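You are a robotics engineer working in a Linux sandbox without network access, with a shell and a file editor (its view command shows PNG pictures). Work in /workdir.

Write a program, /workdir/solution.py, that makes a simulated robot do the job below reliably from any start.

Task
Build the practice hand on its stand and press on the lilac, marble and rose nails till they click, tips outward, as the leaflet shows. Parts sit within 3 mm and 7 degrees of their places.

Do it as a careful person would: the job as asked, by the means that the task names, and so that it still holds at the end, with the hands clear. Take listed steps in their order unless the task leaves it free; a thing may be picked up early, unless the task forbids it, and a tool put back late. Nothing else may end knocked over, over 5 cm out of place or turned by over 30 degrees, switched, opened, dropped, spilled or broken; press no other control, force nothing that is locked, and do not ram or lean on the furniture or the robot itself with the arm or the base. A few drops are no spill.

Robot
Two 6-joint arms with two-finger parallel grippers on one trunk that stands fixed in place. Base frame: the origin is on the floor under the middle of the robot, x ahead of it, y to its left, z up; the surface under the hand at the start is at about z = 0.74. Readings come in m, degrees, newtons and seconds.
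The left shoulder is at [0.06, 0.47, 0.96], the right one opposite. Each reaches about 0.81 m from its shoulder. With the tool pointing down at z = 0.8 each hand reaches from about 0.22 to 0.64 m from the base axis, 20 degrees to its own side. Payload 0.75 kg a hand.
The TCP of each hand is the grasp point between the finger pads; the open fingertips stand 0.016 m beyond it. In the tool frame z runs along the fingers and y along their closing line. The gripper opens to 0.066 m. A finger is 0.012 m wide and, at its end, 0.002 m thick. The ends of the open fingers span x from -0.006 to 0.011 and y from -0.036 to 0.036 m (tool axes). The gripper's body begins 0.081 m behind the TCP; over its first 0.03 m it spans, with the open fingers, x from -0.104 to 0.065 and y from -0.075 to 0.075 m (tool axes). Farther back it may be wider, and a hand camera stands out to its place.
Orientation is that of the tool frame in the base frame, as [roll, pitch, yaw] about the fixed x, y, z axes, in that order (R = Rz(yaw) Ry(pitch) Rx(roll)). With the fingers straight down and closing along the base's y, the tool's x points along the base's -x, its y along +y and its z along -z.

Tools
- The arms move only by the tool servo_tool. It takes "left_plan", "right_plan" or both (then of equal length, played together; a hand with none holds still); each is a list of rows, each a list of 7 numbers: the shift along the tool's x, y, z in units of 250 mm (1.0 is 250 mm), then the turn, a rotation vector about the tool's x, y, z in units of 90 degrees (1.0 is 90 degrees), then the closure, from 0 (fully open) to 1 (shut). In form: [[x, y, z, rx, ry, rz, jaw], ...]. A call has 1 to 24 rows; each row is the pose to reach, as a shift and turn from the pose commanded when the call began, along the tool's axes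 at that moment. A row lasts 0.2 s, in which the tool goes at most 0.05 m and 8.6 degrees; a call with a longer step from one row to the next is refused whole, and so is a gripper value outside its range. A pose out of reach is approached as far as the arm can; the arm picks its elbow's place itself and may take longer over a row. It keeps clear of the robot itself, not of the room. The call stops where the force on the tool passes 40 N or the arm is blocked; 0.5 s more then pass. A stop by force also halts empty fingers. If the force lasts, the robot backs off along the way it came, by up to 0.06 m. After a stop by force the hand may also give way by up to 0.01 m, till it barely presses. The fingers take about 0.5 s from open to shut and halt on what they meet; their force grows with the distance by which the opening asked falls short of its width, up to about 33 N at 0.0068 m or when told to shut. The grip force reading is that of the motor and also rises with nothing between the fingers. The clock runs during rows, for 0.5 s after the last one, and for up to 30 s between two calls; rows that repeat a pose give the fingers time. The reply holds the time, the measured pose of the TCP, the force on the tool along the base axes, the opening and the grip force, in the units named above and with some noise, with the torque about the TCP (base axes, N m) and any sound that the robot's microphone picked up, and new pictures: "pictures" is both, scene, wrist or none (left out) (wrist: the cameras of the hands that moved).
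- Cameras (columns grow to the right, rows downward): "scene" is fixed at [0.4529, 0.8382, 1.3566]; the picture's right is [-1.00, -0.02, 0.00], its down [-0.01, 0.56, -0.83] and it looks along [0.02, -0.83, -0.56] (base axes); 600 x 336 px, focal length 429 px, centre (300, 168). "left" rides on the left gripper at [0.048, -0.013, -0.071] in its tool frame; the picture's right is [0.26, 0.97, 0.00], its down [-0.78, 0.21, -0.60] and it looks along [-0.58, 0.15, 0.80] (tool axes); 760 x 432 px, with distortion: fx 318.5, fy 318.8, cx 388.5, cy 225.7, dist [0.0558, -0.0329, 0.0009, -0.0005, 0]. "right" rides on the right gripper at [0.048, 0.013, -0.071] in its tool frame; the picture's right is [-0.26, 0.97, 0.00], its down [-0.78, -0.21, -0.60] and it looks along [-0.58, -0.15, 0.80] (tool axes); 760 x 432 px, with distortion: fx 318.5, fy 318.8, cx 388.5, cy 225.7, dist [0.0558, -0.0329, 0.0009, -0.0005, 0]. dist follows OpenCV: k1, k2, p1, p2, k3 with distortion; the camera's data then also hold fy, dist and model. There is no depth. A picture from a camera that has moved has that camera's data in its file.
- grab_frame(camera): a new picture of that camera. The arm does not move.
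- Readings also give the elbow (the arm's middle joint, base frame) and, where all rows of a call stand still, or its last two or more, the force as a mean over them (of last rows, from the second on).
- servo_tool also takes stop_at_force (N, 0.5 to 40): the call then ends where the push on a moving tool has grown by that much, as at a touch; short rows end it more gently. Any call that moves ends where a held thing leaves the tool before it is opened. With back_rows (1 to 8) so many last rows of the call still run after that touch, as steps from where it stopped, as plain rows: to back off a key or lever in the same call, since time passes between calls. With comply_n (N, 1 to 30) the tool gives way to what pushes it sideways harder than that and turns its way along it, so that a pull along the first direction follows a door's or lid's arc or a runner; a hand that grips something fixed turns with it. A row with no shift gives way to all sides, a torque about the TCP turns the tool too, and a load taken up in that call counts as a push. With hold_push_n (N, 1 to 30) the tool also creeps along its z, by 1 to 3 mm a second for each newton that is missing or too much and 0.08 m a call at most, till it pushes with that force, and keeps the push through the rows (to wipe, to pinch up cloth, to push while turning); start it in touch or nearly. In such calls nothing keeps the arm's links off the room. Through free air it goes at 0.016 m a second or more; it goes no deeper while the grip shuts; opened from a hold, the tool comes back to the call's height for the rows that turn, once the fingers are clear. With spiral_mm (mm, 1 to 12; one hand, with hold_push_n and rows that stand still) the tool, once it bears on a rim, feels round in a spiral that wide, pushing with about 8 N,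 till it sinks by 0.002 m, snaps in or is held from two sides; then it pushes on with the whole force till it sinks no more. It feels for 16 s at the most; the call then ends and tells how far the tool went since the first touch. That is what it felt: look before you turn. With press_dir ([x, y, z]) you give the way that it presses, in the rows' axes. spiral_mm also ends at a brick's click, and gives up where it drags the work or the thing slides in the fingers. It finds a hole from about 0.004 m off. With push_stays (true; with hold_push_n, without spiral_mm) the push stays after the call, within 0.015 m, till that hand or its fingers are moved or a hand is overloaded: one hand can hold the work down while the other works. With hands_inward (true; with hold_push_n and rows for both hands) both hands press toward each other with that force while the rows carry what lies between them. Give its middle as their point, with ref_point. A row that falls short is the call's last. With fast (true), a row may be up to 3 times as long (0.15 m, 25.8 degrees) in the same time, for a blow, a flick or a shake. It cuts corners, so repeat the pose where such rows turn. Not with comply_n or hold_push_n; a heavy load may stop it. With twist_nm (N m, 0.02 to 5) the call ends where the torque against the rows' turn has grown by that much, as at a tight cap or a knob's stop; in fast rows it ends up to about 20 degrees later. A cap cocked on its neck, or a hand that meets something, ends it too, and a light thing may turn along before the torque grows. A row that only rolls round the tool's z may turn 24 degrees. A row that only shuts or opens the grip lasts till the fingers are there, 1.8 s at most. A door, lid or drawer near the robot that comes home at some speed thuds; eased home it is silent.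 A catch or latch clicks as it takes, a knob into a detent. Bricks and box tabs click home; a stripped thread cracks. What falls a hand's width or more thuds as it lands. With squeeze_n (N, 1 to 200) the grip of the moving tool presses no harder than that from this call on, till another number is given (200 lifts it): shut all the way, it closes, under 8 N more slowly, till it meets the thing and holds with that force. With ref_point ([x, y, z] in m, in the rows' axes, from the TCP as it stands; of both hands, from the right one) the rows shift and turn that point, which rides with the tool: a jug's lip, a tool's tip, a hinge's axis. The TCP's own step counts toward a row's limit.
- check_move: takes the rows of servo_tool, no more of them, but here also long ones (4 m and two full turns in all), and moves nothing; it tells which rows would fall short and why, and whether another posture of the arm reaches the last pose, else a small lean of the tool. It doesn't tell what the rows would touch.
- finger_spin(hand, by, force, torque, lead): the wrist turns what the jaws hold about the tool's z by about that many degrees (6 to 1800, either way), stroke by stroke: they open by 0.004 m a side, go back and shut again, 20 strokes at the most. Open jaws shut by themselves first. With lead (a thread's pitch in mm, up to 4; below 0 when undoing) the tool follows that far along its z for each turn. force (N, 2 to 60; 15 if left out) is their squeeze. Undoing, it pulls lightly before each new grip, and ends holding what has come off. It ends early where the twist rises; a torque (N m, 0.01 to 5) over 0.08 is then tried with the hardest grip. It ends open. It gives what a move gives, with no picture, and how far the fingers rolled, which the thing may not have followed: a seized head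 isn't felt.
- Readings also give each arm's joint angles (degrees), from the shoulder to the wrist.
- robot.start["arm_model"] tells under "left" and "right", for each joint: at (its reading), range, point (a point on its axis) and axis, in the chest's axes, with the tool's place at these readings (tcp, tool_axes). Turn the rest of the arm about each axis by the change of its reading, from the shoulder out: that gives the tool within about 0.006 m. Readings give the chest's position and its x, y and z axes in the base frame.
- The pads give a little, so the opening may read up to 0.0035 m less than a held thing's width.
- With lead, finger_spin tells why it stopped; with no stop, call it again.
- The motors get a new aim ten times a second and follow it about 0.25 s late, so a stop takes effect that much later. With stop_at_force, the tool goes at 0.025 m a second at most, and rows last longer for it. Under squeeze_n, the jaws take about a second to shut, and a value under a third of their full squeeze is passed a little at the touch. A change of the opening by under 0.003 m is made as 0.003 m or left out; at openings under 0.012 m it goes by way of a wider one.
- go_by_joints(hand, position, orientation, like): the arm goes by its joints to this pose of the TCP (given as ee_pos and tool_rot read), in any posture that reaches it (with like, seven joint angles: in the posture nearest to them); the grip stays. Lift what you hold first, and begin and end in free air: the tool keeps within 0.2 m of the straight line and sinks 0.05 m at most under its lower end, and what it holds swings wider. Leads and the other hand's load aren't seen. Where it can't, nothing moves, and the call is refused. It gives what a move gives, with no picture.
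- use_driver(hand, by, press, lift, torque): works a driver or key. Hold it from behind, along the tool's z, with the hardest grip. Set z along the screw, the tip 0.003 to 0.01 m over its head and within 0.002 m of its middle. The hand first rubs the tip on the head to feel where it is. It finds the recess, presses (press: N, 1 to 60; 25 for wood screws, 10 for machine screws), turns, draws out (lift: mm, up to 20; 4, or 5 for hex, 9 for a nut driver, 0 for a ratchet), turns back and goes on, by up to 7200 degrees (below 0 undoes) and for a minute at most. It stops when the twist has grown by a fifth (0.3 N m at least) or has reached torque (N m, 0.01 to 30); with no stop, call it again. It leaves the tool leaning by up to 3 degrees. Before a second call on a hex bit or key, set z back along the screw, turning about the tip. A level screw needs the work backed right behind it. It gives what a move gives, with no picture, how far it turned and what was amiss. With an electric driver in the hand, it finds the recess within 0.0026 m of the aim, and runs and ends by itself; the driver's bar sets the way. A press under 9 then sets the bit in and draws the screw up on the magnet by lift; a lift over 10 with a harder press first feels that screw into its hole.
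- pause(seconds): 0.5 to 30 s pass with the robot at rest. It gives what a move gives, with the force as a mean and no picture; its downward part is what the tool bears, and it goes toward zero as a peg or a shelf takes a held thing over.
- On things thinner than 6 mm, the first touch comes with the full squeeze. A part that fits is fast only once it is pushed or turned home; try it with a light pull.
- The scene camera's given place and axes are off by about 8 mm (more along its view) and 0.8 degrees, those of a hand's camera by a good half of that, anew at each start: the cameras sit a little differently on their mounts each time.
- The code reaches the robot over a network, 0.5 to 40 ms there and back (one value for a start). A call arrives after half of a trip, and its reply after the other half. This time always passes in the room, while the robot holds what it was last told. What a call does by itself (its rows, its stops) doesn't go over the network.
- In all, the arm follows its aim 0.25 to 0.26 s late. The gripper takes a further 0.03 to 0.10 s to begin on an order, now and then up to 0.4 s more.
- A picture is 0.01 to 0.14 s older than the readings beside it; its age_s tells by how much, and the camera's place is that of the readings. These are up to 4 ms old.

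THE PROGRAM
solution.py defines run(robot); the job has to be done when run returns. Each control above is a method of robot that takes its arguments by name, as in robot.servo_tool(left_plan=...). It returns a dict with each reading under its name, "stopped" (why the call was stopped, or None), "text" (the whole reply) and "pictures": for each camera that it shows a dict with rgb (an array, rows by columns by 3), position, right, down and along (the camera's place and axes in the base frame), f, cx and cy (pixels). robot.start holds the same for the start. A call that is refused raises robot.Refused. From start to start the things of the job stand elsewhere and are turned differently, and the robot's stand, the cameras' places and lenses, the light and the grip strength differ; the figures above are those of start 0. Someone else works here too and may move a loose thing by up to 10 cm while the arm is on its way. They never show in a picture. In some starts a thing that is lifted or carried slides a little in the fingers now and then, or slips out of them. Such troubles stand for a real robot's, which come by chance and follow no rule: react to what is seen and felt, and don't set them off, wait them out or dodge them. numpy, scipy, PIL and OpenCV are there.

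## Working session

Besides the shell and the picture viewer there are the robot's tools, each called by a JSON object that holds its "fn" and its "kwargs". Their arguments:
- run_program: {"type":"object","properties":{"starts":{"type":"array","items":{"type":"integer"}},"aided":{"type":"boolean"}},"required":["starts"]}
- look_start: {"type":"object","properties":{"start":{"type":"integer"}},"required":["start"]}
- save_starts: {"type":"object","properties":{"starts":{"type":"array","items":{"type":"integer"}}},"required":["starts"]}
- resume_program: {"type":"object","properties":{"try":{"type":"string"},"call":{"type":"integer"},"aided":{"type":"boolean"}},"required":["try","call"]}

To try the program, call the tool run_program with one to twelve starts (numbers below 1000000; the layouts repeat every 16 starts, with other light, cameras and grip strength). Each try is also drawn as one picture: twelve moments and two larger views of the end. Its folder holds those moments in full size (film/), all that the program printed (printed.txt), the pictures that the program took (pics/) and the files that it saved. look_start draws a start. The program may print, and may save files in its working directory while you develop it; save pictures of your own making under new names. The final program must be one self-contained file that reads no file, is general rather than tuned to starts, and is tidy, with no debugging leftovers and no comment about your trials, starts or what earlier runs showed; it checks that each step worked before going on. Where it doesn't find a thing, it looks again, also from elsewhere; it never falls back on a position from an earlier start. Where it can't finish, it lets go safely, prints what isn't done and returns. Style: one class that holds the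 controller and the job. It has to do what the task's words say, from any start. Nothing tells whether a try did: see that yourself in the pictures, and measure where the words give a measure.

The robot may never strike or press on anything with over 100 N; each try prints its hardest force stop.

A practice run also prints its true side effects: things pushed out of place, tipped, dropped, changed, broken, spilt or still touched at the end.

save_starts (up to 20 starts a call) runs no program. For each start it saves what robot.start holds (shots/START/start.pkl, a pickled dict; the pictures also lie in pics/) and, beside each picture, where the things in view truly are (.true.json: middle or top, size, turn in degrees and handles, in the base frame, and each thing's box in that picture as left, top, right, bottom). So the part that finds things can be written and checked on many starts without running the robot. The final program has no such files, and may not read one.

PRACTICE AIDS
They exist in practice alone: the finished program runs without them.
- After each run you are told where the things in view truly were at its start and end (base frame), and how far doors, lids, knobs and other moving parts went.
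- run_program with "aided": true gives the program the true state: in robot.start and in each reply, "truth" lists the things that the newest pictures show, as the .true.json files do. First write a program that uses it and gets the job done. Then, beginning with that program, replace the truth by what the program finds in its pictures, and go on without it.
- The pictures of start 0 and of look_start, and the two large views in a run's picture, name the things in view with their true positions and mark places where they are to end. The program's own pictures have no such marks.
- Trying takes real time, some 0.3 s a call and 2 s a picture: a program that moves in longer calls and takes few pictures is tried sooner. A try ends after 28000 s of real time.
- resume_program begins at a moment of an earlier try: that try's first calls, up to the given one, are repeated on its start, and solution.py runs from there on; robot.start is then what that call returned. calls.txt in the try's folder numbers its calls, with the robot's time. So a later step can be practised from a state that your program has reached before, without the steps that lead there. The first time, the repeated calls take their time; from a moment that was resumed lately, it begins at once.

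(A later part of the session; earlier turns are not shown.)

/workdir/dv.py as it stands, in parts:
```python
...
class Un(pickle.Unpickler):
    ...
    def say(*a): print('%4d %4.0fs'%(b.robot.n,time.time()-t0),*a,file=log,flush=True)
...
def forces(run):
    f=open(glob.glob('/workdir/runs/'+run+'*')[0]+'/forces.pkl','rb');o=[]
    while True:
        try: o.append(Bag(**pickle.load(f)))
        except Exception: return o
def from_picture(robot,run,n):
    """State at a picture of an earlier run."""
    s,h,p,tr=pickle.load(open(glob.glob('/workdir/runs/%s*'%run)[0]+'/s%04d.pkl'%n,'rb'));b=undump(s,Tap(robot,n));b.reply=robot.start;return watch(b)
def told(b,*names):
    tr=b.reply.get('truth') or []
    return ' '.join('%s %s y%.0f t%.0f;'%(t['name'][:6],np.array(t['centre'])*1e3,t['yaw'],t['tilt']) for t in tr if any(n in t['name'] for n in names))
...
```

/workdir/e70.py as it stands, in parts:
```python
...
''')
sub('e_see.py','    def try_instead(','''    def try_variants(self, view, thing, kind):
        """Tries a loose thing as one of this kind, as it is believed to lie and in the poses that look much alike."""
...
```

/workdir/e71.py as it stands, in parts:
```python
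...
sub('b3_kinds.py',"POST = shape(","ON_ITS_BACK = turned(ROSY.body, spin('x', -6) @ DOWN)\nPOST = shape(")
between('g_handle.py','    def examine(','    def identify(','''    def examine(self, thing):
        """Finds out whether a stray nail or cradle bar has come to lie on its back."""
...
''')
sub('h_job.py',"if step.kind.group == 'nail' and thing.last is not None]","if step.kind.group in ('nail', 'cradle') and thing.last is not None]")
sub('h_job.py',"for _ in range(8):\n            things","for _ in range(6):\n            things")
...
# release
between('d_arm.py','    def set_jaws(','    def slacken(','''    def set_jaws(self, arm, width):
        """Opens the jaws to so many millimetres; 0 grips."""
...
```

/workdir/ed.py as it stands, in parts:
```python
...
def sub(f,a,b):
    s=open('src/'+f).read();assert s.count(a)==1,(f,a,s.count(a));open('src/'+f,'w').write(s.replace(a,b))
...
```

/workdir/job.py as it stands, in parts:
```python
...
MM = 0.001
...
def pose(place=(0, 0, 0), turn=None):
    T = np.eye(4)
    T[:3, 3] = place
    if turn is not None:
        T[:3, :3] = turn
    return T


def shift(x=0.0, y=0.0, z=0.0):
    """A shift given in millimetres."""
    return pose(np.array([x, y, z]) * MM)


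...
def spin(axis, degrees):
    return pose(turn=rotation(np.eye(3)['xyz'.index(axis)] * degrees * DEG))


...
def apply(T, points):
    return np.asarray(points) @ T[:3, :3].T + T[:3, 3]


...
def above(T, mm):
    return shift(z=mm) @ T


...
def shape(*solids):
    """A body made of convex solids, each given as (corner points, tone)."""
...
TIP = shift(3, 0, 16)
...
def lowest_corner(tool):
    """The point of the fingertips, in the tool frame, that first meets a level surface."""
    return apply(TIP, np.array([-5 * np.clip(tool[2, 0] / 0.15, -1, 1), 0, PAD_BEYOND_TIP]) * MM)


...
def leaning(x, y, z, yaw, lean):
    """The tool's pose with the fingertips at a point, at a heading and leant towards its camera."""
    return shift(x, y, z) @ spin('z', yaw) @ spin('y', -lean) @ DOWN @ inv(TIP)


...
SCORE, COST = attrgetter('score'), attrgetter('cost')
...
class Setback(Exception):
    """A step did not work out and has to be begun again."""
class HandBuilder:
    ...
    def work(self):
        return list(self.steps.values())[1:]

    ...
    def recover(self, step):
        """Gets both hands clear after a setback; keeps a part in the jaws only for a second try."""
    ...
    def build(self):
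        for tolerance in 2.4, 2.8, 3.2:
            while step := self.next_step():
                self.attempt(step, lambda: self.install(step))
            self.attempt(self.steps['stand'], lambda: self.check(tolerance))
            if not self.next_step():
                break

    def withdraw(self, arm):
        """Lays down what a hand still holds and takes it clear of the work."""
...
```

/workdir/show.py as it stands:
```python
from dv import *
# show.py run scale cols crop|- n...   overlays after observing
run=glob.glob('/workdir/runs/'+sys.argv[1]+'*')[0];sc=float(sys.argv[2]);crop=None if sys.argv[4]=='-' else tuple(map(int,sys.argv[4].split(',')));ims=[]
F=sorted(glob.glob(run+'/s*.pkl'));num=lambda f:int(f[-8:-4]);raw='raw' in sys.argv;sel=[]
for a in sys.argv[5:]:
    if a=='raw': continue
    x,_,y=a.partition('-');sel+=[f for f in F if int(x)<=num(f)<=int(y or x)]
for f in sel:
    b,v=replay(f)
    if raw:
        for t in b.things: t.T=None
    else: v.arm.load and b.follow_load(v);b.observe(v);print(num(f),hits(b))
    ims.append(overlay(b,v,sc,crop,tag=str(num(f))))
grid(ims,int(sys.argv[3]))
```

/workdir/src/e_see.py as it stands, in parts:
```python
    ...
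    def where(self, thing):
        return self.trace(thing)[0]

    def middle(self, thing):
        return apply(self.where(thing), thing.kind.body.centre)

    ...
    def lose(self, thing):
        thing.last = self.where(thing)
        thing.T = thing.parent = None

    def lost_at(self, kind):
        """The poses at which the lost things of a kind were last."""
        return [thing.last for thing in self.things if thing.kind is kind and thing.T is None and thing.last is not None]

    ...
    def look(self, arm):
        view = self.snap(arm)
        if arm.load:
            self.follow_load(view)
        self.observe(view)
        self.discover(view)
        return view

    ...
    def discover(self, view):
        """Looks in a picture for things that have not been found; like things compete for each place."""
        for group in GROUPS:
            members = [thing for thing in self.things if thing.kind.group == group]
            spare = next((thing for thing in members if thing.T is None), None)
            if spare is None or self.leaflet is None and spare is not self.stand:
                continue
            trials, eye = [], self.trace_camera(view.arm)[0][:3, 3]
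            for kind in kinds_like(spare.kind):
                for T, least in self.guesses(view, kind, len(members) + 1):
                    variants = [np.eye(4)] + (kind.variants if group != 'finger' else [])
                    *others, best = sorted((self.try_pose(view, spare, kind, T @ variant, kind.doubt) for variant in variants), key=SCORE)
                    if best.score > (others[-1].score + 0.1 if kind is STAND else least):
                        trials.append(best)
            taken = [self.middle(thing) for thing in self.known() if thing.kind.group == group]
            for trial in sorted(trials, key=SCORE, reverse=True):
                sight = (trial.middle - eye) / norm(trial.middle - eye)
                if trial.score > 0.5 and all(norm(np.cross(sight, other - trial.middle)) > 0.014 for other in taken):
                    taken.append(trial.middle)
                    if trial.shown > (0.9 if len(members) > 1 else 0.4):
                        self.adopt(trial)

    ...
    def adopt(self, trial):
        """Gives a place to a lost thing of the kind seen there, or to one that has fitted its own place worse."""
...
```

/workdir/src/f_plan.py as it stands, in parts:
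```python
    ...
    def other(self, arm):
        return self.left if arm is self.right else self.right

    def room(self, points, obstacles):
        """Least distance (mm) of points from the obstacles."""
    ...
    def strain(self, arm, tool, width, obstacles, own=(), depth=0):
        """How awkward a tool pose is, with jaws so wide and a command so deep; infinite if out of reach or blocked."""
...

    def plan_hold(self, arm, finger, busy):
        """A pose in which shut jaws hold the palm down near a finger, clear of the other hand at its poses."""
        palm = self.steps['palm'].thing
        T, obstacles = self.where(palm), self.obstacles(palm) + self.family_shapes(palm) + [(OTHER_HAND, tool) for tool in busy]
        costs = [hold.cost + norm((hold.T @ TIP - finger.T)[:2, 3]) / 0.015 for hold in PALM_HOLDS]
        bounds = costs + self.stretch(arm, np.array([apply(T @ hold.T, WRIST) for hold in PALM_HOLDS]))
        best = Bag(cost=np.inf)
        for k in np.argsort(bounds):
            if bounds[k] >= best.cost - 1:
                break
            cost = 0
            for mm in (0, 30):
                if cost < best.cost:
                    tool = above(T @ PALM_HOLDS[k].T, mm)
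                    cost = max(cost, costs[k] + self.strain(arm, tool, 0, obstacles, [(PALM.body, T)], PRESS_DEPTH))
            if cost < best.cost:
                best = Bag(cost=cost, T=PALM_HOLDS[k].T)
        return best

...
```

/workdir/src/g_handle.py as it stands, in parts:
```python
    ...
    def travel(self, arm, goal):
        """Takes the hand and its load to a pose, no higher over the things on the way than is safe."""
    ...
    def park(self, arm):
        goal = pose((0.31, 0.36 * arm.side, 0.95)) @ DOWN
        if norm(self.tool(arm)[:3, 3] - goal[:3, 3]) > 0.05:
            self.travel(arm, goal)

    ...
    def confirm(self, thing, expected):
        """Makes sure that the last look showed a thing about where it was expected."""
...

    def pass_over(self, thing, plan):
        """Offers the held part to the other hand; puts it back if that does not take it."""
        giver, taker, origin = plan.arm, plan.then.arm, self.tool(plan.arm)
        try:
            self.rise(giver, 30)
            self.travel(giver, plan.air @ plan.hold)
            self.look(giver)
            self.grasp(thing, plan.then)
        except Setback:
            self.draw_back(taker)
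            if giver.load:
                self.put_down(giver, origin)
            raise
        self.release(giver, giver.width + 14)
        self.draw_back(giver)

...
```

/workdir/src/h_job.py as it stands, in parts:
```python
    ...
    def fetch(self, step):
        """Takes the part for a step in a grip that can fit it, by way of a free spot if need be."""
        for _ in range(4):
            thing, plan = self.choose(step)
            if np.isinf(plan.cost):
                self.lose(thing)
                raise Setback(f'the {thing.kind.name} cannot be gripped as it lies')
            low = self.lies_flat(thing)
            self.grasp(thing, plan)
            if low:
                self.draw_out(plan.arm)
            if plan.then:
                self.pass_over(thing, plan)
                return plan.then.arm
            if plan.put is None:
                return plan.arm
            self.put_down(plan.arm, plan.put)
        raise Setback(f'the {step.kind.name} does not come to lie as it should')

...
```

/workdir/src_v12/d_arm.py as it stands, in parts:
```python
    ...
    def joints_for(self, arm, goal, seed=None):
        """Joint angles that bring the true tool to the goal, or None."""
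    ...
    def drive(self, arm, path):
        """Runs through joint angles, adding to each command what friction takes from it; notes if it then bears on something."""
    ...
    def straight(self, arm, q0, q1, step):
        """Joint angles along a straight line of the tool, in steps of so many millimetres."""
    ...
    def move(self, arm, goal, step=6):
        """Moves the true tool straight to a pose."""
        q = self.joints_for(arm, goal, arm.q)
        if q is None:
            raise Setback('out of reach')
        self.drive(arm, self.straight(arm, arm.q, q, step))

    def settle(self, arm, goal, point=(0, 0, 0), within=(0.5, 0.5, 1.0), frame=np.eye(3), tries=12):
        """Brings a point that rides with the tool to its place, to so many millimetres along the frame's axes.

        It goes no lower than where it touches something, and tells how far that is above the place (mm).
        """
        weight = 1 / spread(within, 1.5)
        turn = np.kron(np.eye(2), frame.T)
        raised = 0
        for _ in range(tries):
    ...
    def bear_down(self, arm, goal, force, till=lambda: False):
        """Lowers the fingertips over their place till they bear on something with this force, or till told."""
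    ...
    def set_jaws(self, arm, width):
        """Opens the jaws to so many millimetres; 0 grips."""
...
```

```bash
cd /workdir; cat dv.py; cat src/c_head.py; sed -n 236,254p src/f_plan.py
```

```text
"""Dev helpers on top of job.py"""
import os;os.environ.setdefault('OPENBLAS_NUM_THREADS','1')
import sys,pickle,time,glob,json,re
sys.path.insert(0,'/workdir')
from job import *
import job
np.set_printoptions(precision=1,suppress=True,linewidth=170)
MD=np.array([1000]*3+[57.3]*3)
NAMES={'stand':'hand stand','cradle bar':'purple cradle bar','palm':'practice palm','long finger':'long practice finger','medium finger':'medium practice finger','short finger':'short practice finger','thumb':'practice thumb'}
def truth_of(s):
    T={}
    for f in glob.glob(f'/workdir/shots/{s%16}/pics/*.true.json'):
        for t in json.load(open(f))['things']: T[t['name']+str(t['centre'])]=t
    return list(T.values())
def compare(b,truth):
    o=[]
    for t in b.things:
        if t.T is None: o.append(t.kind.name+' LOST');continue
        T=b.where(t);c=apply(T,t.kind.body.centre);c_=[x for x in truth if x['name']==NAMES.get(t.kind.name,t.kind.name)]
        if not c_: continue
        x=min(c_,key=lambda x:norm(c-x['centre']));d=(c-x['centre'])*1e3;per=180 if t.kind.group=='board' else 360
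        o.append('%s %.0f,%.0f,%.0f|%.0f|t%.0f/%d'%(t.kind.name[:6],*d,(heading(T)-x['yaw']+per/2)%per-per/2,np.degrees(np.arccos(T[2,2])),x['tilt']))
    return '  '.join(o)
def overlay(b,view,sc=1,crop=None,gap=2.5,tag=''):
    cam=b.trace_camera(view.arm)[0];scene=b.scene(cam,b.known())
    im=np.clip(view.rgb,0,255).astype(np.uint8);x0,y0,x1,y1=crop or (0,0,760,432)
    im=cv2.warpAffine(im,np.array([[1/sc,0,x0+.5/sc-.5],[0,1/sc,y0+.5/sc-.5]]),(int((x1-x0)*sc),int((y1-y0)*sc)),flags=cv2.INTER_CUBIC|cv2.WARP_INVERSE_MAP)
    jaws=b.jaws_in(cam,JAWS,[view.arm])
    for k,(body,T) in enumerate(scene[4:]+jaws):
        n=len(scene)-4;r=outline(view,body,T,scene if k<n else jaws,gap/min(sc,1.5)*1.3)
        col=(0,255,255) if k>=n else (0,255,0) if getattr(b.known()[k],'seen',None) is not False else (255,0,0)
        for q in np.round((r.pixels-[x0,y0]+.5)*sc-.5).astype(int):
            if 0<=q[0]<im.shape[1] and 0<=q[1]<im.shape[0]: im[q[1]:q[1]+1+(sc>2),q[0]:q[0]+1+(sc>2)]=col
    im=np.ascontiguousarray(im[::-1,::-1]);cv2.putText(im,tag,(3,12),0,.45,(255,255,0),1,cv2.LINE_AA);return im
def grid(ims,n,fn='/workdir/v/a.png'):
    ims=list(ims)
    while len(ims)%n: ims.append(np.zeros_like(ims[0]))
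    cv2.imwrite(fn,np.vstack([np.hstack(ims[i:i+n]) for i in range(0,len(ims),n)])[...,::-1])
def hits(b): return ' '.join('%s:%.2f/%.1f'%(t.kind.name[:4],t.hit,t.shown) for t in b.known() if getattr(t,'seen',None) is not None)
class Tap:
    limit=1400
    """Counts calls, keeps pictures."""
    def __init__(s,robot,n=0): s.r=robot;s.start=robot.start;s.Refused=robot.Refused;s.n=n;s.say=print
    def __getattr__(s,name):
        f=getattr(s.r,name)
        def g(**k):
            s.n+=1
            if s.n>s.limit: raise SystemExit('call limit')
            r=f(**k);extra=[l for l in r['text'].split('\n') if not re.match(r'(t:|(left|right)_[a-z_ ]+:|(left|right) joints allow|chest|truth|picture|stops so far: \d+, the hardest at \d+ N$|taken)',l)]
            if extra: getattr(s,'say')('   >>',' | '.join(extra)[:200])
            return r
        return g
import io,traceback
SHARED=list({id(k):k for k in KINDS}.values())+list(FITS.values())
class Pk(pickle.Pickler):
    def persistent_id(s,o): return next((i for i,k in enumerate(SHARED) if k is o),None) if isinstance(o,Bag) else None
class Un(pickle.Unpickler):
    def persistent_load(s,i): return SHARED[i] if i<len(SHARED) else None
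def dump(b):
    f=io.BytesIO();Pk(f).dump({k:v for k,v in b.__dict__.items() if k not in('robot','reply') and not callable(v)});return f.getvalue()
def undump(s,robot=None):
    b=HandBuilder.__new__(HandBuilder);b.__dict__.update(Un(io.BytesIO(s)).load());b.robot=robot;b.__dict__.setdefault('used',Counter())
    for name,kind,on,seat in STEPS: b.steps[name].seat=seat
    return b
def save(b,name,quiet=False):
    pickle.dump((b.robot.n,dump(b)),open(name+'.ck','wb'))
    if not quiet: print('checkpoint',name,b.robot.n)
def load(robot,path):
    n,s=pickle.load(open(glob.glob('/workdir/runs/'+path.replace('/','*/')+'.ck')[0],'rb'));b=undump(s,Tap(robot,n));b.reply=robot.start;return watch(b)
def watch(b):
    """Saves the state before each picture, for replay, and logs the main moves."""
    snap=b.snap
    def snap2(arm):
        v=snap(arm);v.n=b.robot.n;p=dict(b.reply['pictures'][arm.name]);p['rgb']=cv2.imencode('.png',p['rgb'])[1];pickle.dump((dump(b),arm.name,p,b.reply.get('truth')),open('s%04d.pkl'%v.n,'wb'));return v
    b.snap=snap2;log=open('log.txt','w');t0=time.time()
    def say(*a): print('%4d %4.0fs'%(b.robot.n,time.time()-t0),*a,file=log,flush=True)
    b.say=b.robot.say=say
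    send=b.send;calls=open('forces.pkl','wb')
    def send2(arm,aims,**k):
        a0,q0=arm.aim,arm.q
        try: return send(arm,aims,**k)
        finally:
            r=b.reply;pickle.dump(dict(n=b.robot.n,arm=arm.name,a0=a0,q0=q0,aims=aims,q=arm.q,f=r[arm.name+'_ft_force'],t=r[arm.name+'_torque'],w=arm.width,tool=b.tool(arm),stopped=r['stopped'],who=[f.name for f in traceback.extract_stack() if f.filename.endswith('job.py')]),calls);calls.flush()
    b.send=send2
    def wrap(name,before=None,after=None):
        f=getattr(b,name)
        def g(*a,**k):
            if before: before(*a,**k)
            try: r=f(*a,**k)
            except Setback as e:
                if not hasattr(e,'told'): e.told=1;say('  !! in',name,e)
                raise
            if after: after(r,*a,**k)
            return r
        setattr(b,name,g)
    def mis():
        st=getattr(b,'now',None);t=st and next((a.load for a in b.arms if a.load),st.thing)
        return ' | off %s'%b.misfit(b.steps[st.name],t) if t and t.T is not None and b.stand.T is not None and st.on and t.kind is st.kind and norm(b.misfit(st,t)[:3])<60 else ''
    def start(st):
        if not st.failures: save(b,st.name.replace(' ','_'),True)
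        b.now=st;say('== '+st.name,'failures',st.failures)
    wrap('install',start,lambda r,st:say('== DONE',st.name,b.misfit(st,st.thing)))
    wrap('look',after=lambda r,arm:say('  look',arm.name[0],hits(b),mis()))
    wrap('grasp',lambda t,p:say('grasp',t.kind.name,p.arm.name,'cost %.0f'%getattr(p,'cost',0),'lean %.0f'%np.degrees(np.arccos(-(b.where(t)@p.hold)[2,2])),'at',b.where(t)[:3,3]*1e3,'relay' if getattr(p,'put',None) is not None else ''),lambda r,t,p:say('  width',p.arm.width,tw(p.hold@t.T)))
    wrap('put_down',lambda a,T:say('put_down',(T@TIP)[:3,3]*1e3))
    wrap('align',after=lambda r,*a:say('  aligned',mis()))
    wrap('press',after=lambda r,arm,g,p,f:say('  press',arm.name[0],(apply(b.tool(arm),p)-apply(g,p))*1e3,np.array(b.reply[arm.name+'_ft_force'])))
    for n in('recover','review','hold_palm','let_go','set_aside','present','press_on','pass_over'): wrap(n,lambda *a,n=n,**k:say(n))
    wrap('slide_in',lambda st,a:st.failures or save(b,st.name.replace(' ','_')+'_held',True));wrap('lay_on',lambda st,a:st.failures or save(b,st.name.replace(' ','_')+'_held',True))
    wrap('identify',lambda t:say('identify',t.kind.name),lambda r,t:say('  is',t.kind.name,t.T is not None));wrap('check',lambda *a:say('== check'),lambda r,*a:[say('   ',st.name,st.done and b.misfit(st,st.thing)) for st in b.work()]);wrap('fetch');wrap('best_stand_shift',after=lambda r:say('shift',r*1e3))
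    wrap('survey',after=lambda r:(save(b,'survey',True),say('edge %.3f'%b.table_edge,compare(b,truth_of(int(os.getcwd().split('start')[1]))))))
    return b
import os
def replay(path):
    s,h,p,tr=pickle.load(open(path,'rb'));b=undump(s);arm=getattr(b,h)
    if p['rgb'].ndim<3: p['rgb']=cv2.imdecode(p['rgb'],1)
    v=develop(p,arm.tint);v.arm=arm;v.truth=tr;return b,v
def tw(T): return to_twist(T)*MD
def sd(b,A): return np.sqrt(np.diag(A@b.doubt@A.T))*MD
def get(b,kind,k=0): return [t for t in b.things if t.kind is kind][k]
def forces(run):
    f=open(glob.glob('/workdir/runs/'+run+'*')[0]+'/forces.pkl','rb');o=[]
    while True:
        try: o.append(Bag(**pickle.load(f)))
        except Exception: return o
def from_picture(robot,run,n):
    """State at a picture of an earlier run."""
    s,h,p,tr=pickle.load(open(glob.glob('/workdir/runs/%s*'%run)[0]+'/s%04d.pkl'%n,'rb'));b=undump(s,Tap(robot,n));b.reply=robot.start;return watch(b)
def told(b,*names):
    tr=b.reply.get('truth') or []
    return ' '.join('%s %s y%.0f t%.0f;'%(t['name'][:6],np.array(t['centre'])*1e3,t['yaw'],t['tilt']) for t in tr if any(n in t['name'] for n in names))
_undump=undump
def undump(s,robot=None):
    b=_undump(s,robot)
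    if 'fixtures' not in b.__dict__: b.fixtures=[(x,np.eye(4)) for x in b.boards]
    return b

_undump2=undump
def undump(s,robot=None):
    b=_undump2(s,robot)
    for t in b.things:
        if not hasattr(t,'trust'): t.trust=t.best_hit
    return b
# ---------------------------------------------------------------- the robot

JOINTS = [0, 1, 3, 4, 5, 6]
REACH = 0.590
STIFFNESS = np.array([3, 3.3, 6.6, 0.4, 1.0, 0.14]) / DEG
JITTER = np.array([0.06, 0.14, 0.2, 0.17, 0.2, 0.15]) * DEG
WOBBLE = spread(0.5, 0.2)
ARM_SPREAD = np.r_[np.array([2, 1.5, 1.5, 3, 3, 3]) * DEG, spread(2, 0.5), 0.03, 0.03, 0.03, WOBBLE, spread(5, 0.5)]
MODEL_SPREAD = spread(0.1, 0.1)
TOUCH = 7
# the front and the top of the robot's own platform, which the hands keep clear of
PLATFORM = np.array([0.185, 0.85])
PRESS_DEPTH = 35
RELAY_COST = 8
# seconds after which no further try is begun
PATIENCE = 6000
SCORE, COST = attrgetter('score'), attrgetter('cost')
# x, y on the arm's own side, distance, heading and pitch of the first looks
SURVEY = ((0.46, 0.03, 0.28, -45, 5), (0.44, 0.21, 0.30, 0, -20), (0.54, 0.21, 0.28, -10, -10),
          (0.43, 0.29, 0.27, -75, -15), (0.45, 0.15, 0.26, 60, -10))
GROUPS = 'stand', 'palm', 'cradle', 'finger', 'nail'


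class Setback(Exception):
    """A step did not work out and has to be begun again."""


class HandBuilder:
    def __init__(self, robot):
        self.robot = robot
        self.left, self.right = self.arms = self.make_arm('left', 1), self.make_arm('right', -1)
        self.things = [Bag(kind=kind, T=None, parent=None, last=None, seen=None, hit=0, trust=0, shown=0) for kind in KINDS]
        self.stand = self.things[0]
        end = 0
        for item, size in [(arm, len(ARM_SPREAD)) for arm in self.arms] + [(thing, 6) for thing in self.things]:
            item.slots = np.arange(end, end + size)
            end += size
        self.doubt = np.diag(np.r_[ARM_SPREAD, ARM_SPREAD, np.zeros(6 * len(KINDS))] ** 2)
        self.steps = {'stand': Bag(name='stand', thing=self.stand, on=None, done=True, failures=0)}
        for name, kind, on, seat in STEPS:
            self.steps[name] = Bag(name=name, kind=kind, on=self.steps[on], seat=seat, fit=FITS[kind.group],
                                   thing=None, done=False, failures=0)
        self.table_edge = self.leaflet = None
        self.fixtures = []
        self.clicks = 0
        self.used = Counter()
        self.take_readings(robot.start)
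                 np.array([np.inf if grip.askew else grip.cost for grip in grips]) + extra) for step, grips, extra in jobs]
        plates = [apply(T, box(np.linspace(-1, 1, 19) * (90 - inset), np.linspace(-1, 1, 21) * (100 - inset), (3,)) * MM) for inset in (0, 10, 20)]

        def cost(move):
            effort = sum(min(60, np.min([self.stretch(arm, wrists + move) for arm in self.arms] + costs)) for wrists, costs in jobs)
            overlaps = [move.any() and any(self.room(plate + move * share, obstacles) < 0 for share in (0.3, 0.6, 1)) for plate in plates]
            strip = ((plates[0] + move)[:, 0].min() - self.table_edge) / MM
            return effort + np.dot(overlaps, (7, 15, 200)) + max(0, -strip) + np.clip(80 - strip, 0, 40) / 2 + (3 + norm(move) / 0.012) * move.any()

        return min((np.array([x, y, 0]) * MM for x in range(0, -181, -15) for y in (0, 10, -10, 20, -20, 35, -35, 50, -50)), key=cost)

    def vantage(self, arm, target, distance, yaw):
        """A pose from which the camera looks down at the target, at about this heading, or None."""
        best = np.inf, None
        for turn, pitch in product((0, 25, -25, 50, -50), (-20, -5, 10, 25)):
            T = self.aim_camera(arm, spin('z', yaw + turn) @ spin('y', -pitch) @ DOWN, target, distance)
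            cost = (turn / 40) ** 2 + ((pitch + 15) / 25) ** 2
            if cost < best[0]:
                best = min(best, (cost + self.strain(arm, T, 66, []), T), key=lambda option: option[0])
```

```bash
cd /workdir; cat > /tmp/e1.py <<'P'
from ed import *
sub('e_see.py',"""                    if trial.shown > (0.9 if len(members) > 1 else 0.4):
                        self.adopt(trial)""","""                    stray = group == 'nail' and self.lost_at(trial.kind) and trial.score > 0.6
                    if trial.shown > (0.4 if len(members) == 1 else 0.65 if stray else 0.9):
                        self.adopt(trial)""")
sub('f_plan.py',"""    def plan_hold(self, arm, finger, busy):""","""    def plan_drag(self, thing):
        \"\"\"The arm, the pose in which its shut jaws rest on a part, and the slide that best takes the part into the open.\"\"\"
        obstacles, points = self.obstacles(thing), apply(self.where(thing), thing.kind.body.points)
        top = np.r_[self.middle(thing)[:2], points[:, 2].max()]
        slides = []
        for slide in (0.035 * spin('z', yaw)[:3, 0] for yaw in range(0, 360, 30)):
            blocked = -min(0, *(self.room(points + slide * share + (0, 0, 2 * MM), obstacles) for share in (0.3, 0.6, 1)))
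            overhead = min(self.room(points + slide + (0, 0, mm * MM), obstacles) for mm in (15, 30, 45))
            if top[0] + slide[0] > self.table_edge + 0.025:
                slides.append(Bag(cost=5 * blocked + max(15 - overhead, 0), slide=slide))
        best = Bag(cost=np.inf)
        for arm, yaw, lean in product(self.arms, range(0, 360, 30), (0, 20, -20, 40, -40)):
            tool = leaning(*top / MM, yaw, lean)
            start = (lean / 15) ** 2 + max(self.strain(arm, tool @ shift(z=-mm), 0, obstacles) for mm in (0, 30))
            for way in slides:
                if start + way.cost < best.cost:
                    cost = start + way.cost + self.strain(arm, pose(way.slide) @ tool, 0, obstacles)
                    best = min(best, Bag(cost=cost, arm=arm, tool=tool, slide=way.slide), key=COST)
        return best

    def plan_hold(self, arm, finger, busy):""")
sub('g_handle.py',"""    def pass_over(self, thing, plan):""","""    def drag_out(self, thing):
        \"\"\"Drags a part that cannot be gripped where it lies a little way, with shut jaws resting on it.\"\"\"
        plan, expected = self.plan_drag(thing), self.where(thing)
        if np.isfinite(plan.cost):
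            arm = plan.arm
            self.park(self.other(arm))
            self.set_jaws(arm, 66)
            self.travel(arm, plan.tool @ shift(z=-50))
            self.look(arm)
            self.confirm(thing, expected)
            goal = pose(self.middle(thing) - apply(expected, thing.kind.body.centre)) @ plan.tool
            self.set_jaws(arm, 0)
            self.settle(arm, goal @ shift(z=-30), TIP[:3, 3], (1, 1, 3), tries=4)
            self.move(arm, goal @ shift(z=-4), 5)
            self.bear_down(arm, goal, 5)
            self.sweep(arm, plan.slide, 4)
            self.move(arm, self.tool(arm) @ shift(z=-40), 8)
            thing.T = pose(plan.slide) @ thing.T
        self.lose(thing)

    def pass_over(self, thing, plan):""")
sub('d_arm.py',"""    def settle(self, arm, goal,""","""    def sweep(self, arm, slide, depth):
        \"\"\"Slides the tool sideways, bearing down with a command that lies so many millimetres deep.\"\"\"
        low = above(self.tool(arm), -depth)
        first, last = (self.joints_for(arm, T, arm.q) for T in (low, pose(slide) @ low))
        if first is None or last is None:
            raise Setback('out of reach')
        self.drive(arm, [first] * 2 + self.straight(arm, first, last, 4))

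    def settle(self, arm, goal,""")
sub('h_job.py',"""                self.lose(thing)
                raise Setback(f'the {thing.kind.name} cannot be gripped as it lies')""","""                self.drag_out(thing)
                raise Setback(f'the {thing.kind.name} could not be gripped as it lay')""")
P
python3 /tmp/e1.py && ./build.sh && cat an8.py | head -30; python3 lg.py 088_start138 660 720 | cut -c1-200 | head -30
```

```text
from dv import *
run=glob.glob('runs/088_start138')[0]
for n in (680,682,685,687,689,691,693,727,729,733,735,752,754,756,758):
    b,v=replay(run+'/s%04d.pkl'%n);b.observe(v)
    sp=next(t for t in b.things if t.kind is LILAC and t.T is None);o=''
    for T,least in b.guesses(v,LILAC,6):
        best=max((b.try_pose(v,sp,LILAC,T@x,LILAC.doubt) for x in [np.eye(4)]+LILAC.variants),key=SCORE)
        if best.score>0.35: o+=' %s %.2f/%.2f;'%(best.middle*1e3,best.score,best.shown)
    print(n,o)
##### 088_start138
 676 1530s   !! in install the little nail does not sit in its place
```

```bash
cd /workdir; cat > solution.py <<'P'
import sys; sys.path.insert(0,'/workdir')
from dv import *
def run(robot):
    b=from_picture(robot,'088_start138',676)
    for t in b.things:
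        if t.last is not None and np.shape(t.last)!=(4,4): print('old last',t.kind.name)
    st=b.steps['little nail'];st.failures+=1
    b.recover(st)
    for n in ('drag_out',):
        f=b.drag_out
        def g(t,f=f):
            b.say('DRAG from',told(b,'lilac'));f(t);b.say('DRAG done',told(b,'lilac'))
        b.drag_out=g
    try: b.build()
    except LookupError as e: print(e)
    finally:
        for a in b.arms: b.withdraw(a)
    print([s.name for s in b.work() if not s.done])
P
grep -n "nail" src/b5_steps.py | head; grep -E "^ *(67[0-9]) " runs/088_start138/calls.txt | cut -c1-150
```

```text
7:def nail_seat(finger):
16:# how far over its seat a nail lies before it has clicked, and where it is let go
29:    ('middle nail', MARBLE, 'middle finger', nail_seat(LONG)),
30:    ('ring nail', MARBLE, 'ring finger', nail_seat(MEDIUM)),
31:    ('index nail', LILAC, 'index finger', nail_seat(MEDIUM)),
32:    ('little nail', LILAC, 'little finger', nail_seat(SHORT)),
33:    ('thumb nail', ROSY, 'thumb', nail_seat(THUMB)),
43:    'nail': Bag(out=np.array([0, 0, 1]), depth=1, point=(0, 0, 0), way=((0, -3, 22), (0, -2.5, 10)), play=spread(1, 2)),
670 1328.1 s servo_tool
671 1329.0 s servo_tool
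672 1330.8 s servo_tool
673 1331.7 s servo_tool
674 1332.4 s servo_tool
675 1336.1 s servo_tool
676 1336.8 s servo_tool
677 1339.4 s servo_tool
678 1340.1 s servo_tool
679 1344.0 s servo_tool
```

{"fn": "resume_program", "kwargs": {"try": "088_start138", "call": 676, "aided": true}}

```text
start 138: the program ran to its end; ended at 2539 s after 426 calls; force stops 0; side effects: none; picture: runs/089_start138/film.png
truly, at the start (base frame, m): hand stand middle [0.443, 0.072, 0.759], turned -90.0 degrees; purple cradle bar middle [0.283, 0.195, 0.754], turned 81.0 degrees; practice palm middle [0.467, 0.245, 0.758], turned 2.0 degrees; long practice finger middle [0.409, -0.076, 0.754], turned -110.0 degrees; practice thumb middle [0.446, -0.13, 0.755], turned -90.0 degrees; medium practice finger middle [0.44, -0.172, 0.754], turned 93.0 degrees; short practice finger middle [0.445, -0.21, 0.754], turned -90.0 degrees; medium practice finger middle [0.437, -0.25, 0.754], turned -90.0 degrees; marble nail middle [0.322, -0.09, 0.76], turned -90.0 degrees; lilac nail middle [0.322, -0.13, 0.76], turned -90.0 degrees; rose nail middle [0.322, -0.17, 0.76], turned -90.0 degrees; marble nail middle [0.322, -0.21, 0.76], turned -90.0 degrees; lilac nail middle [0.322, -0.25, 0.76], turned -90.0 degrees; finger board middle [0.395, -0.17, 0.749], turned -90.0 degrees; palm board middle [0.41, 0.275, 0.743], turned -90.0 degrees; leaflet middle [0.741, 0.113, 0.873], turned -98.0 degrees
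truly, at the end (base frame, m): hand stand middle [0.443, 0.072, 0.759], turned -90.0 degrees; practice palm middle [0.47, 0.076, 0.776], turned -91.0 degrees; long practice finger middle [0.372, 0.066, 0.775], turned -81.0 degrees; practice thumb middle [0.44, 0.02, 0.775], turned -37.0 degrees; medium practice finger middle [0.382, 0.039, 0.775], turned -67.0 degrees; medium practice finger middle [0.378, 0.096, 0.775], turned -96.0 degrees; lilac nail middle [0.344, 0.023, 0.78], turned -67.0 degrees; rose nail middle [0.321, -0.17, 0.76], turned -90.0 degrees; palm board middle [0.41, 0.275, 0.743], turned -90.0 degrees; finger board middle [0.395, -0.17, 0.749], turned -90.0 degrees
little nail: the lilac nail could not be gripped as it lay
little nail: the lilac nail could not be gripped as it lay
little nail: the lilac nail could not be gripped as it lay
little nail: the lilac nail could not be gripped as it lay
little nail: the lilac nail could not be gripped as it lay
no lilac nail is to be seen
['little nail', 'thumb nail']
```

```bash
cd /workdir; cut -c1-220 runs/089_start138/log.txt | grep -v "look\|press " | head -60
```

```text
 676    0s recover
 676    0s review
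 678    3s == little nail failures 1
 691   37s DRAG from lilac  [343.  23. 780.] y-68 t0; lilac  [352. 117. 752.] y-37 t174;
 706   70s DRAG done lilac  [344.  23. 780.] y-67 t0; lilac  [352. 116. 752.] y-40 t174;
 706   70s   !! in fetch the lilac nail could not be gripped as it lay
 706   70s recover
 707   71s review
 710   77s == little nail failures 2
 719   99s DRAG from lilac  [344.  23. 780.] y-67 t0; lilac  [352. 116. 752.] y-40 t174;
 736  133s DRAG done lilac  [344.  23. 780.] y-67 t0; lilac  [354. 114. 752.] y-30 t174;
 736  133s   !! in fetch the lilac nail could not be gripped as it lay
 736  133s recover
 737  134s review
 741  142s == little nail failures 3
 807  301s DRAG from lilac  [344.  23. 780.] y-67 t0; lilac  [354. 114. 752.] y-30 t174;
 821  339s DRAG done lilac  [344.  22. 780.] y-67 t0; lilac  [353. 113. 752.] y-26 t174;
 821  339s   !! in fetch the lilac nail could not be gripped as it lay
 821  339s recover
 822  340s review
 825  346s == little nail failures 4
 896  509s DRAG from lilac  [344.  22. 780.] y-67 t0; lilac  [353. 113. 752.] y-26 t174;
 912  543s DRAG done lilac  [344.  22. 780.] y-67 t0; lilac  [353. 112. 752.] y-22 t174;
 912  543s   !! in fetch the lilac nail could not be gripped as it lay
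 912  543s recover
 913  544s review
 916  550s == little nail failures 5
 987  712s DRAG from lilac  [344.  22. 780.] y-67 t0; lilac  [353. 112. 752.] y-22 t174;
1001  747s DRAG done lilac  [344.  23. 780.] y-67 t0; lilac  [352. 111. 752.] y-21 t174;
1001  747s   !! in fetch the lilac nail could not be gripped as it lay
1001  747s recover
1002  749s review
1005  754s == little nail failures 6
```

View /workdir/runs/089_start138/film.png

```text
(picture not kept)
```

```bash
cd /workdir; cat > /tmp/a.py <<'P'
from dv import *
F=forces('089_start138')
for c in F:
    if 691<c.n<=706 or 719<c.n<=736:
        T=c.tool; print(c.n,c.arm[0],c.who[-3:-1],apply(T,lowest_corner(T))*1e3,'z',T[:3,2].round(2)*10,'f',np.array(c.f),'w%.0f'%c.w)
P
PYTHONPATH=. python3 /tmp/a.py; grep -n "look" runs/089_start138/log.txt | sed -n 1,14p | cut -c1-200; ls runs/089_start138/s0*.pkl | head -12
```

```text
3: 678    3s   look l stan:0.87/0.7 crad:0.58/0.5 palm:0.82/0.6 long:0.71/0.7 marb:0.88/1.0 medi:0.71/0.6 lila:0.86/0.9 medi:0.74/0.6 marb:0.86/0.8 shor:0.77/0.6 lila:0.00/0.8 thum:0.73/0.7  | off [ 0
5: 680    9s   look l stan:0.87/0.5 crad:0.63/0.4 palm:0.83/0.6 long:0.68/0.5 marb:0.88/1.0 medi:0.57/0.2 lila:0.86/1.0 medi:0.70/0.6 marb:0.85/0.8 shor:0.77/0.8 
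6: 682   15s   look l stan:0.87/0.7 crad:0.61/0.6 palm:0.74/0.2 long:0.75/0.7 marb:0.88/1.0 medi:0.72/0.7 lila:0.84/1.0 medi:0.72/0.6 marb:0.86/0.9 shor:0.78/0.7 thum:0.75/0.7 lila:0.70/0.8 
7: 684   20s   look l stan:0.86/0.4 crad:0.56/0.3 palm:0.78/0.2 long:0.79/0.4 marb:0.85/1.0 medi:0.70/0.2 lila:0.83/1.0 medi:0.79/0.6 marb:0.85/0.9 shor:0.83/0.7 lila:0.66/0.8 
8: 686   25s   look l stan:0.85/0.5 crad:0.60/0.5 palm:0.73/0.2 long:0.81/0.7 marb:0.85/0.7 medi:0.78/0.8 lila:0.82/1.0 medi:0.75/0.6 marb:0.88/0.9 shor:0.84/0.7 thum:0.74/0.5 lila:0.66/0.8 
9: 689   31s   look l stan:0.72/0.3 crad:0.54/0.4 palm:0.68/0.2 long:0.82/0.7 marb:0.84/0.6 medi:0.68/0.5 medi:0.78/0.5 marb:0.84/1.0 shor:0.83/0.7 thum:0.61/0.4 lila:0.68/0.7 
11: 693   44s   look l stan:0.70/0.2 crad:0.58/0.3 palm:0.32/0.0 long:0.83/0.3 medi:0.82/0.6 marb:0.74/1.0 shor:0.86/0.5 lila:0.58/0.6 
21: 710   77s   look l stan:0.87/0.6 crad:0.57/0.5 palm:0.82/0.6 long:0.76/0.7 marb:0.88/1.0 medi:0.69/0.6 lila:0.86/0.8 medi:0.70/0.6 marb:0.85/0.8 shor:0.83/0.7 thum:0.74/0.7 lila:0.66/0.8 
23: 712   81s   look l stan:0.86/0.4 crad:0.52/0.4 palm:0.75/0.2 long:0.80/0.4 marb:0.85/1.0 medi:0.69/0.2 lila:0.84/1.0 medi:0.80/0.6 marb:0.86/0.9 shor:0.85/0.7 lila:0.64/0.7 
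24: 714   86s   look l stan:0.87/0.5 crad:0.55/0.5 palm:0.74/0.2 long:0.83/0.6 marb:0.87/0.7 medi:0.78/0.7 lila:0.84/1.0 medi:0.74/0.6 marb:0.87/0.9 shor:0.86/0.7 thum:0.75/0.5 lila:0.60/0.9 
25: 717   92s   look l stan:0.75/0.3 crad:0.52/0.4 palm:0.73/0.2 long:0.80/0.7 marb:0.85/0.6 medi:0.77/0.5 medi:0.79/0.5 marb:0.84/1.0 shor:0.84/0.7 thum:0.66/0.4 lila:0.63/0.7 
27: 722  108s   look l stan:0.73/0.1 crad:0.62/0.2 palm:0.85/0.1 long:0.81/0.2 marb:0.86/0.4 medi:0.82/0.6 marb:0.74/1.0 shor:0.76/0.7 lila:0.72/0.4 
39: 741  142s   look l stan:0.87/0.6 crad:0.52/0.5 palm:0.82/0.6 long:0.76/0.7 marb:0.88/1.0 medi:0.73/0.6 lila:0.86/0.9 medi:0.76/0.6 marb:0.87/0.8 shor:0.85/0.7 thum:0.70/0.7 
41: 743  147s   look l stan:0.87/0.5 crad:0.58/0.3 palm:0.83/0.5 long:0.78/0.3 marb:0.86/1.0 lila:0.85/0.5 medi:0.76/0.6 marb:0.87/0.8 shor:0.84/0.7 
runs/089_start138/s0678.pkl
runs/089_start138/s0680.pkl
runs/089_start138/s0682.pkl
runs/089_start138/s0684.pkl
runs/089_start138/s0686.pkl
runs/089_start138/s0689.pkl
runs/089_start138/s0691.pkl
runs/089_start138/s0693.pkl
runs/089_start138/s0710.pkl
runs/089_start138/s0712.pkl
runs/089_start138/s0714.pkl
runs/089_start138/s0717.pklTraceback (most recent call last):
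  File "/tmp/a.py", line 1, in <module>
    from dv import *
  File "/workdir/dv.py", line 5, in <module>
    from job import *
  File "/workdir/job.py", line 8, in <module>
    import cv2
ModuleNotFoundError: No module named 'cv2'
```

```bash
cd /workdir; cp /tmp/a.py t1.py; python3 t1.py; python3 show.py 089_start138 1 2 - 682 691 693 722
```

```text
692 l ['drag_out', 'travel'] [350.4 117.1 809.8] z [  0.1   0.  -10. ] f [-0.1  1.  -1.2] w66
693 l ['drag_out', 'look'] [350.3 117.2 809.8] z [  0.1   0.  -10. ] f [ 1.4 -0.5 -0.8] w66
694 l ['fetch', 'drag_out'] [349.5 118.5 810. ] z [  0.    0.1 -10. ] f [ 0.9 -0.9  0. ] w0
695 l ['fetch', 'drag_out'] [349.6 118.5 810. ] z [  0.1   0.1 -10. ] f [ 1.2 -0.7  0.2] w0
696 l ['drag_out', 'settle'] [352.  119.7 784.9] z [ -0.    0.1 -10. ] f [-3.7  4.4 -1.3] w0
697 l ['drag_out', 'settle'] [353.4 118.3 789.7] z [  0.1   0.1 -10. ] f [-2.3  3.4 -1.7] w0
698 l ['drag_out', 'move'] [353.2 118.6 760.5] z [ -0.    0.1 -10. ] f [ 0.5 -0.7 -0.9] w0
699 l ['drag_out', 'bear_down'] [353.7 117.9 759.5] z [ -0.  -0. -10.] f [ 0.3 -1.1 -0.2] w0
700 l ['drag_out', 'bear_down'] [353.  119.1 759.5] z [ -0.   0. -10.] f [0.1 0.9 0.6] w0
701 l ['drag_out', 'bear_down'] [352.  119.4 757.9] z [ -0.   0. -10.] f [-1.6  1.1  2. ] w0
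702 l ['drag_out', 'bear_down'] [350.5 120.4 752.9] z [ -0.1   0.1 -10. ] f [ 1.4 -2.1  2.6] w0
703 l ['drag_out', 'bear_down'] [351.  119.8 753.1] z [ -0.    0.1 -10. ] f [ 1.5 -2.4  4.7] w0
704 l ['sweep', 'drive'] [351.7 119.1 753.2] z [ -0.   0. -10.] f [ 4.2 -4.7  0.1] w0
705 l ['drag_out', 'sweep'] [332.5 150.3 749.3] z [ -0.1   0.1 -10. ] f [-1.1  1.6 -1.5] w0
706 l ['drag_out', 'move'] [333.6 148.8 790.3] z [ -0.   0. -10.] f [ 2.5 -3.2 -0.2] w0
720 l ['drag_out', 'travel'] [348.2 114.7 803.6] z [ 1.7  1.5 -9.7] f [-4.9  7.1  1.5] w66
721 l ['drag_out', 'travel'] [354.8 116.3 813.4] z [  0.  -0. -10.] f [ 3.4 -3.4 -1.4] w66
722 l ['drag_out', 'look'] [353.9 117.2 813.1] z [ -0.    0.1 -10. ] f [-0.3  2.1 -1. ] w66
723 l ['fetch', 'drag_out'] [354.6 117.8 813.3] z [  0.    0.1 -10. ] f [ 2.3 -2.  -0.5] w0
724 l ['fetch', 'drag_out'] [354.6 117.7 813.4] z [  0.    0.1 -10. ] f [ 1.5 -2.   0.6] w0
725 l ['drag_out', 'settle'] [353.6 114.9 788.9] z [ -0.    0.1 -10. ] f [ 1.3 -1.7 -0.6] w0
726 l ['drag_out', 'move'] [354.9 115.1 766.9] z [  0.  -0. -10.] f [ 0.7  0.1 -1.2] w0
727 l ['drag_out', 'bear_down'] [354.3 114.8 766.7] z [ -0.  -0. -10.] f [ 2.8 -3.1 -0.1] w0
728 l ['drag_out', 'bear_down'] [353.3 115.3 766. ] z [ -0.   0. -10.] f [ 3.3 -2.2  0.8] w0
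729 l ['drag_out', 'bear_down'] [352.5 115.9 764.2] z [ -0.    0.1 -10. ] f [-0.4  1.5  1.6] w0
730 l ['drag_out', 'bear_down'] [352.6 116.  762.5] z [ -0.    0.1 -10. ] f [ 0.5 -0.9  2.3] w0
731 l ['drag_out', 'bear_down'] [351.  117.7 758.5] z [ -0.1   0.1 -10. ] f [-2.8  3.5  1.6] w0
732 l ['drag_out', 'bear_down'] [350.2 119.1 753.6] z [ -0.2   0.2 -10. ] f [-5.4  4.5  2.3] w0
733 l ['drag_out', 'bear_down'] [351.4 118.1 753.2] z [ -0.1   0.2 -10. ] f [-0.5  0.4  6.8] w0
734 l ['sweep', 'drive'] [351.2 118.2 753.3] z [ -0.1   0.2 -10. ] f [ 2.2 -1.5  0.9] w0
735 l ['drag_out', 'sweep'] [333.2 148.3 749.5] z [ -0.1   0.1 -10. ] f [ 1.6 -3.1 -1.8] w0
736 l ['drag_out', 'move'] [333.7 147.2 790.4] z [ -0.1   0.1 -10. ] f [ 0.4 -1.  -1.3] w0
682 stan:0.87/0.7 crad:0.61/0.6 palm:0.74/0.2 long:0.75/0.7 marb:0.88/1.0 medi:0.72/0.7 lila:0.84/1.0 medi:0.72/0.6 marb:0.86/0.9 shor:0.78/0.7 thum:0.75/0.7
691 stan:0.83/0.2 crad:0.64/0.5 palm:0.56/0.4 long:0.78/0.3 marb:0.79/0.5 medi:0.73/0.2 lila:0.80/0.8 medi:0.78/0.5 marb:0.75/1.0 shor:0.66/0.7 lila:0.59/0.5
693 stan:0.70/0.2 crad:0.58/0.3 palm:0.32/0.0 long:0.83/0.3 medi:0.82/0.6 marb:0.74/1.0 shor:0.86/0.5 lila:0.58/0.6
722 stan:0.73/0.1 crad:0.62/0.2 palm:0.85/0.1 long:0.81/0.2 marb:0.86/0.4 medi:0.82/0.6 marb:0.74/1.0 shor:0.76/0.7 lila:0.72/0.4
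```

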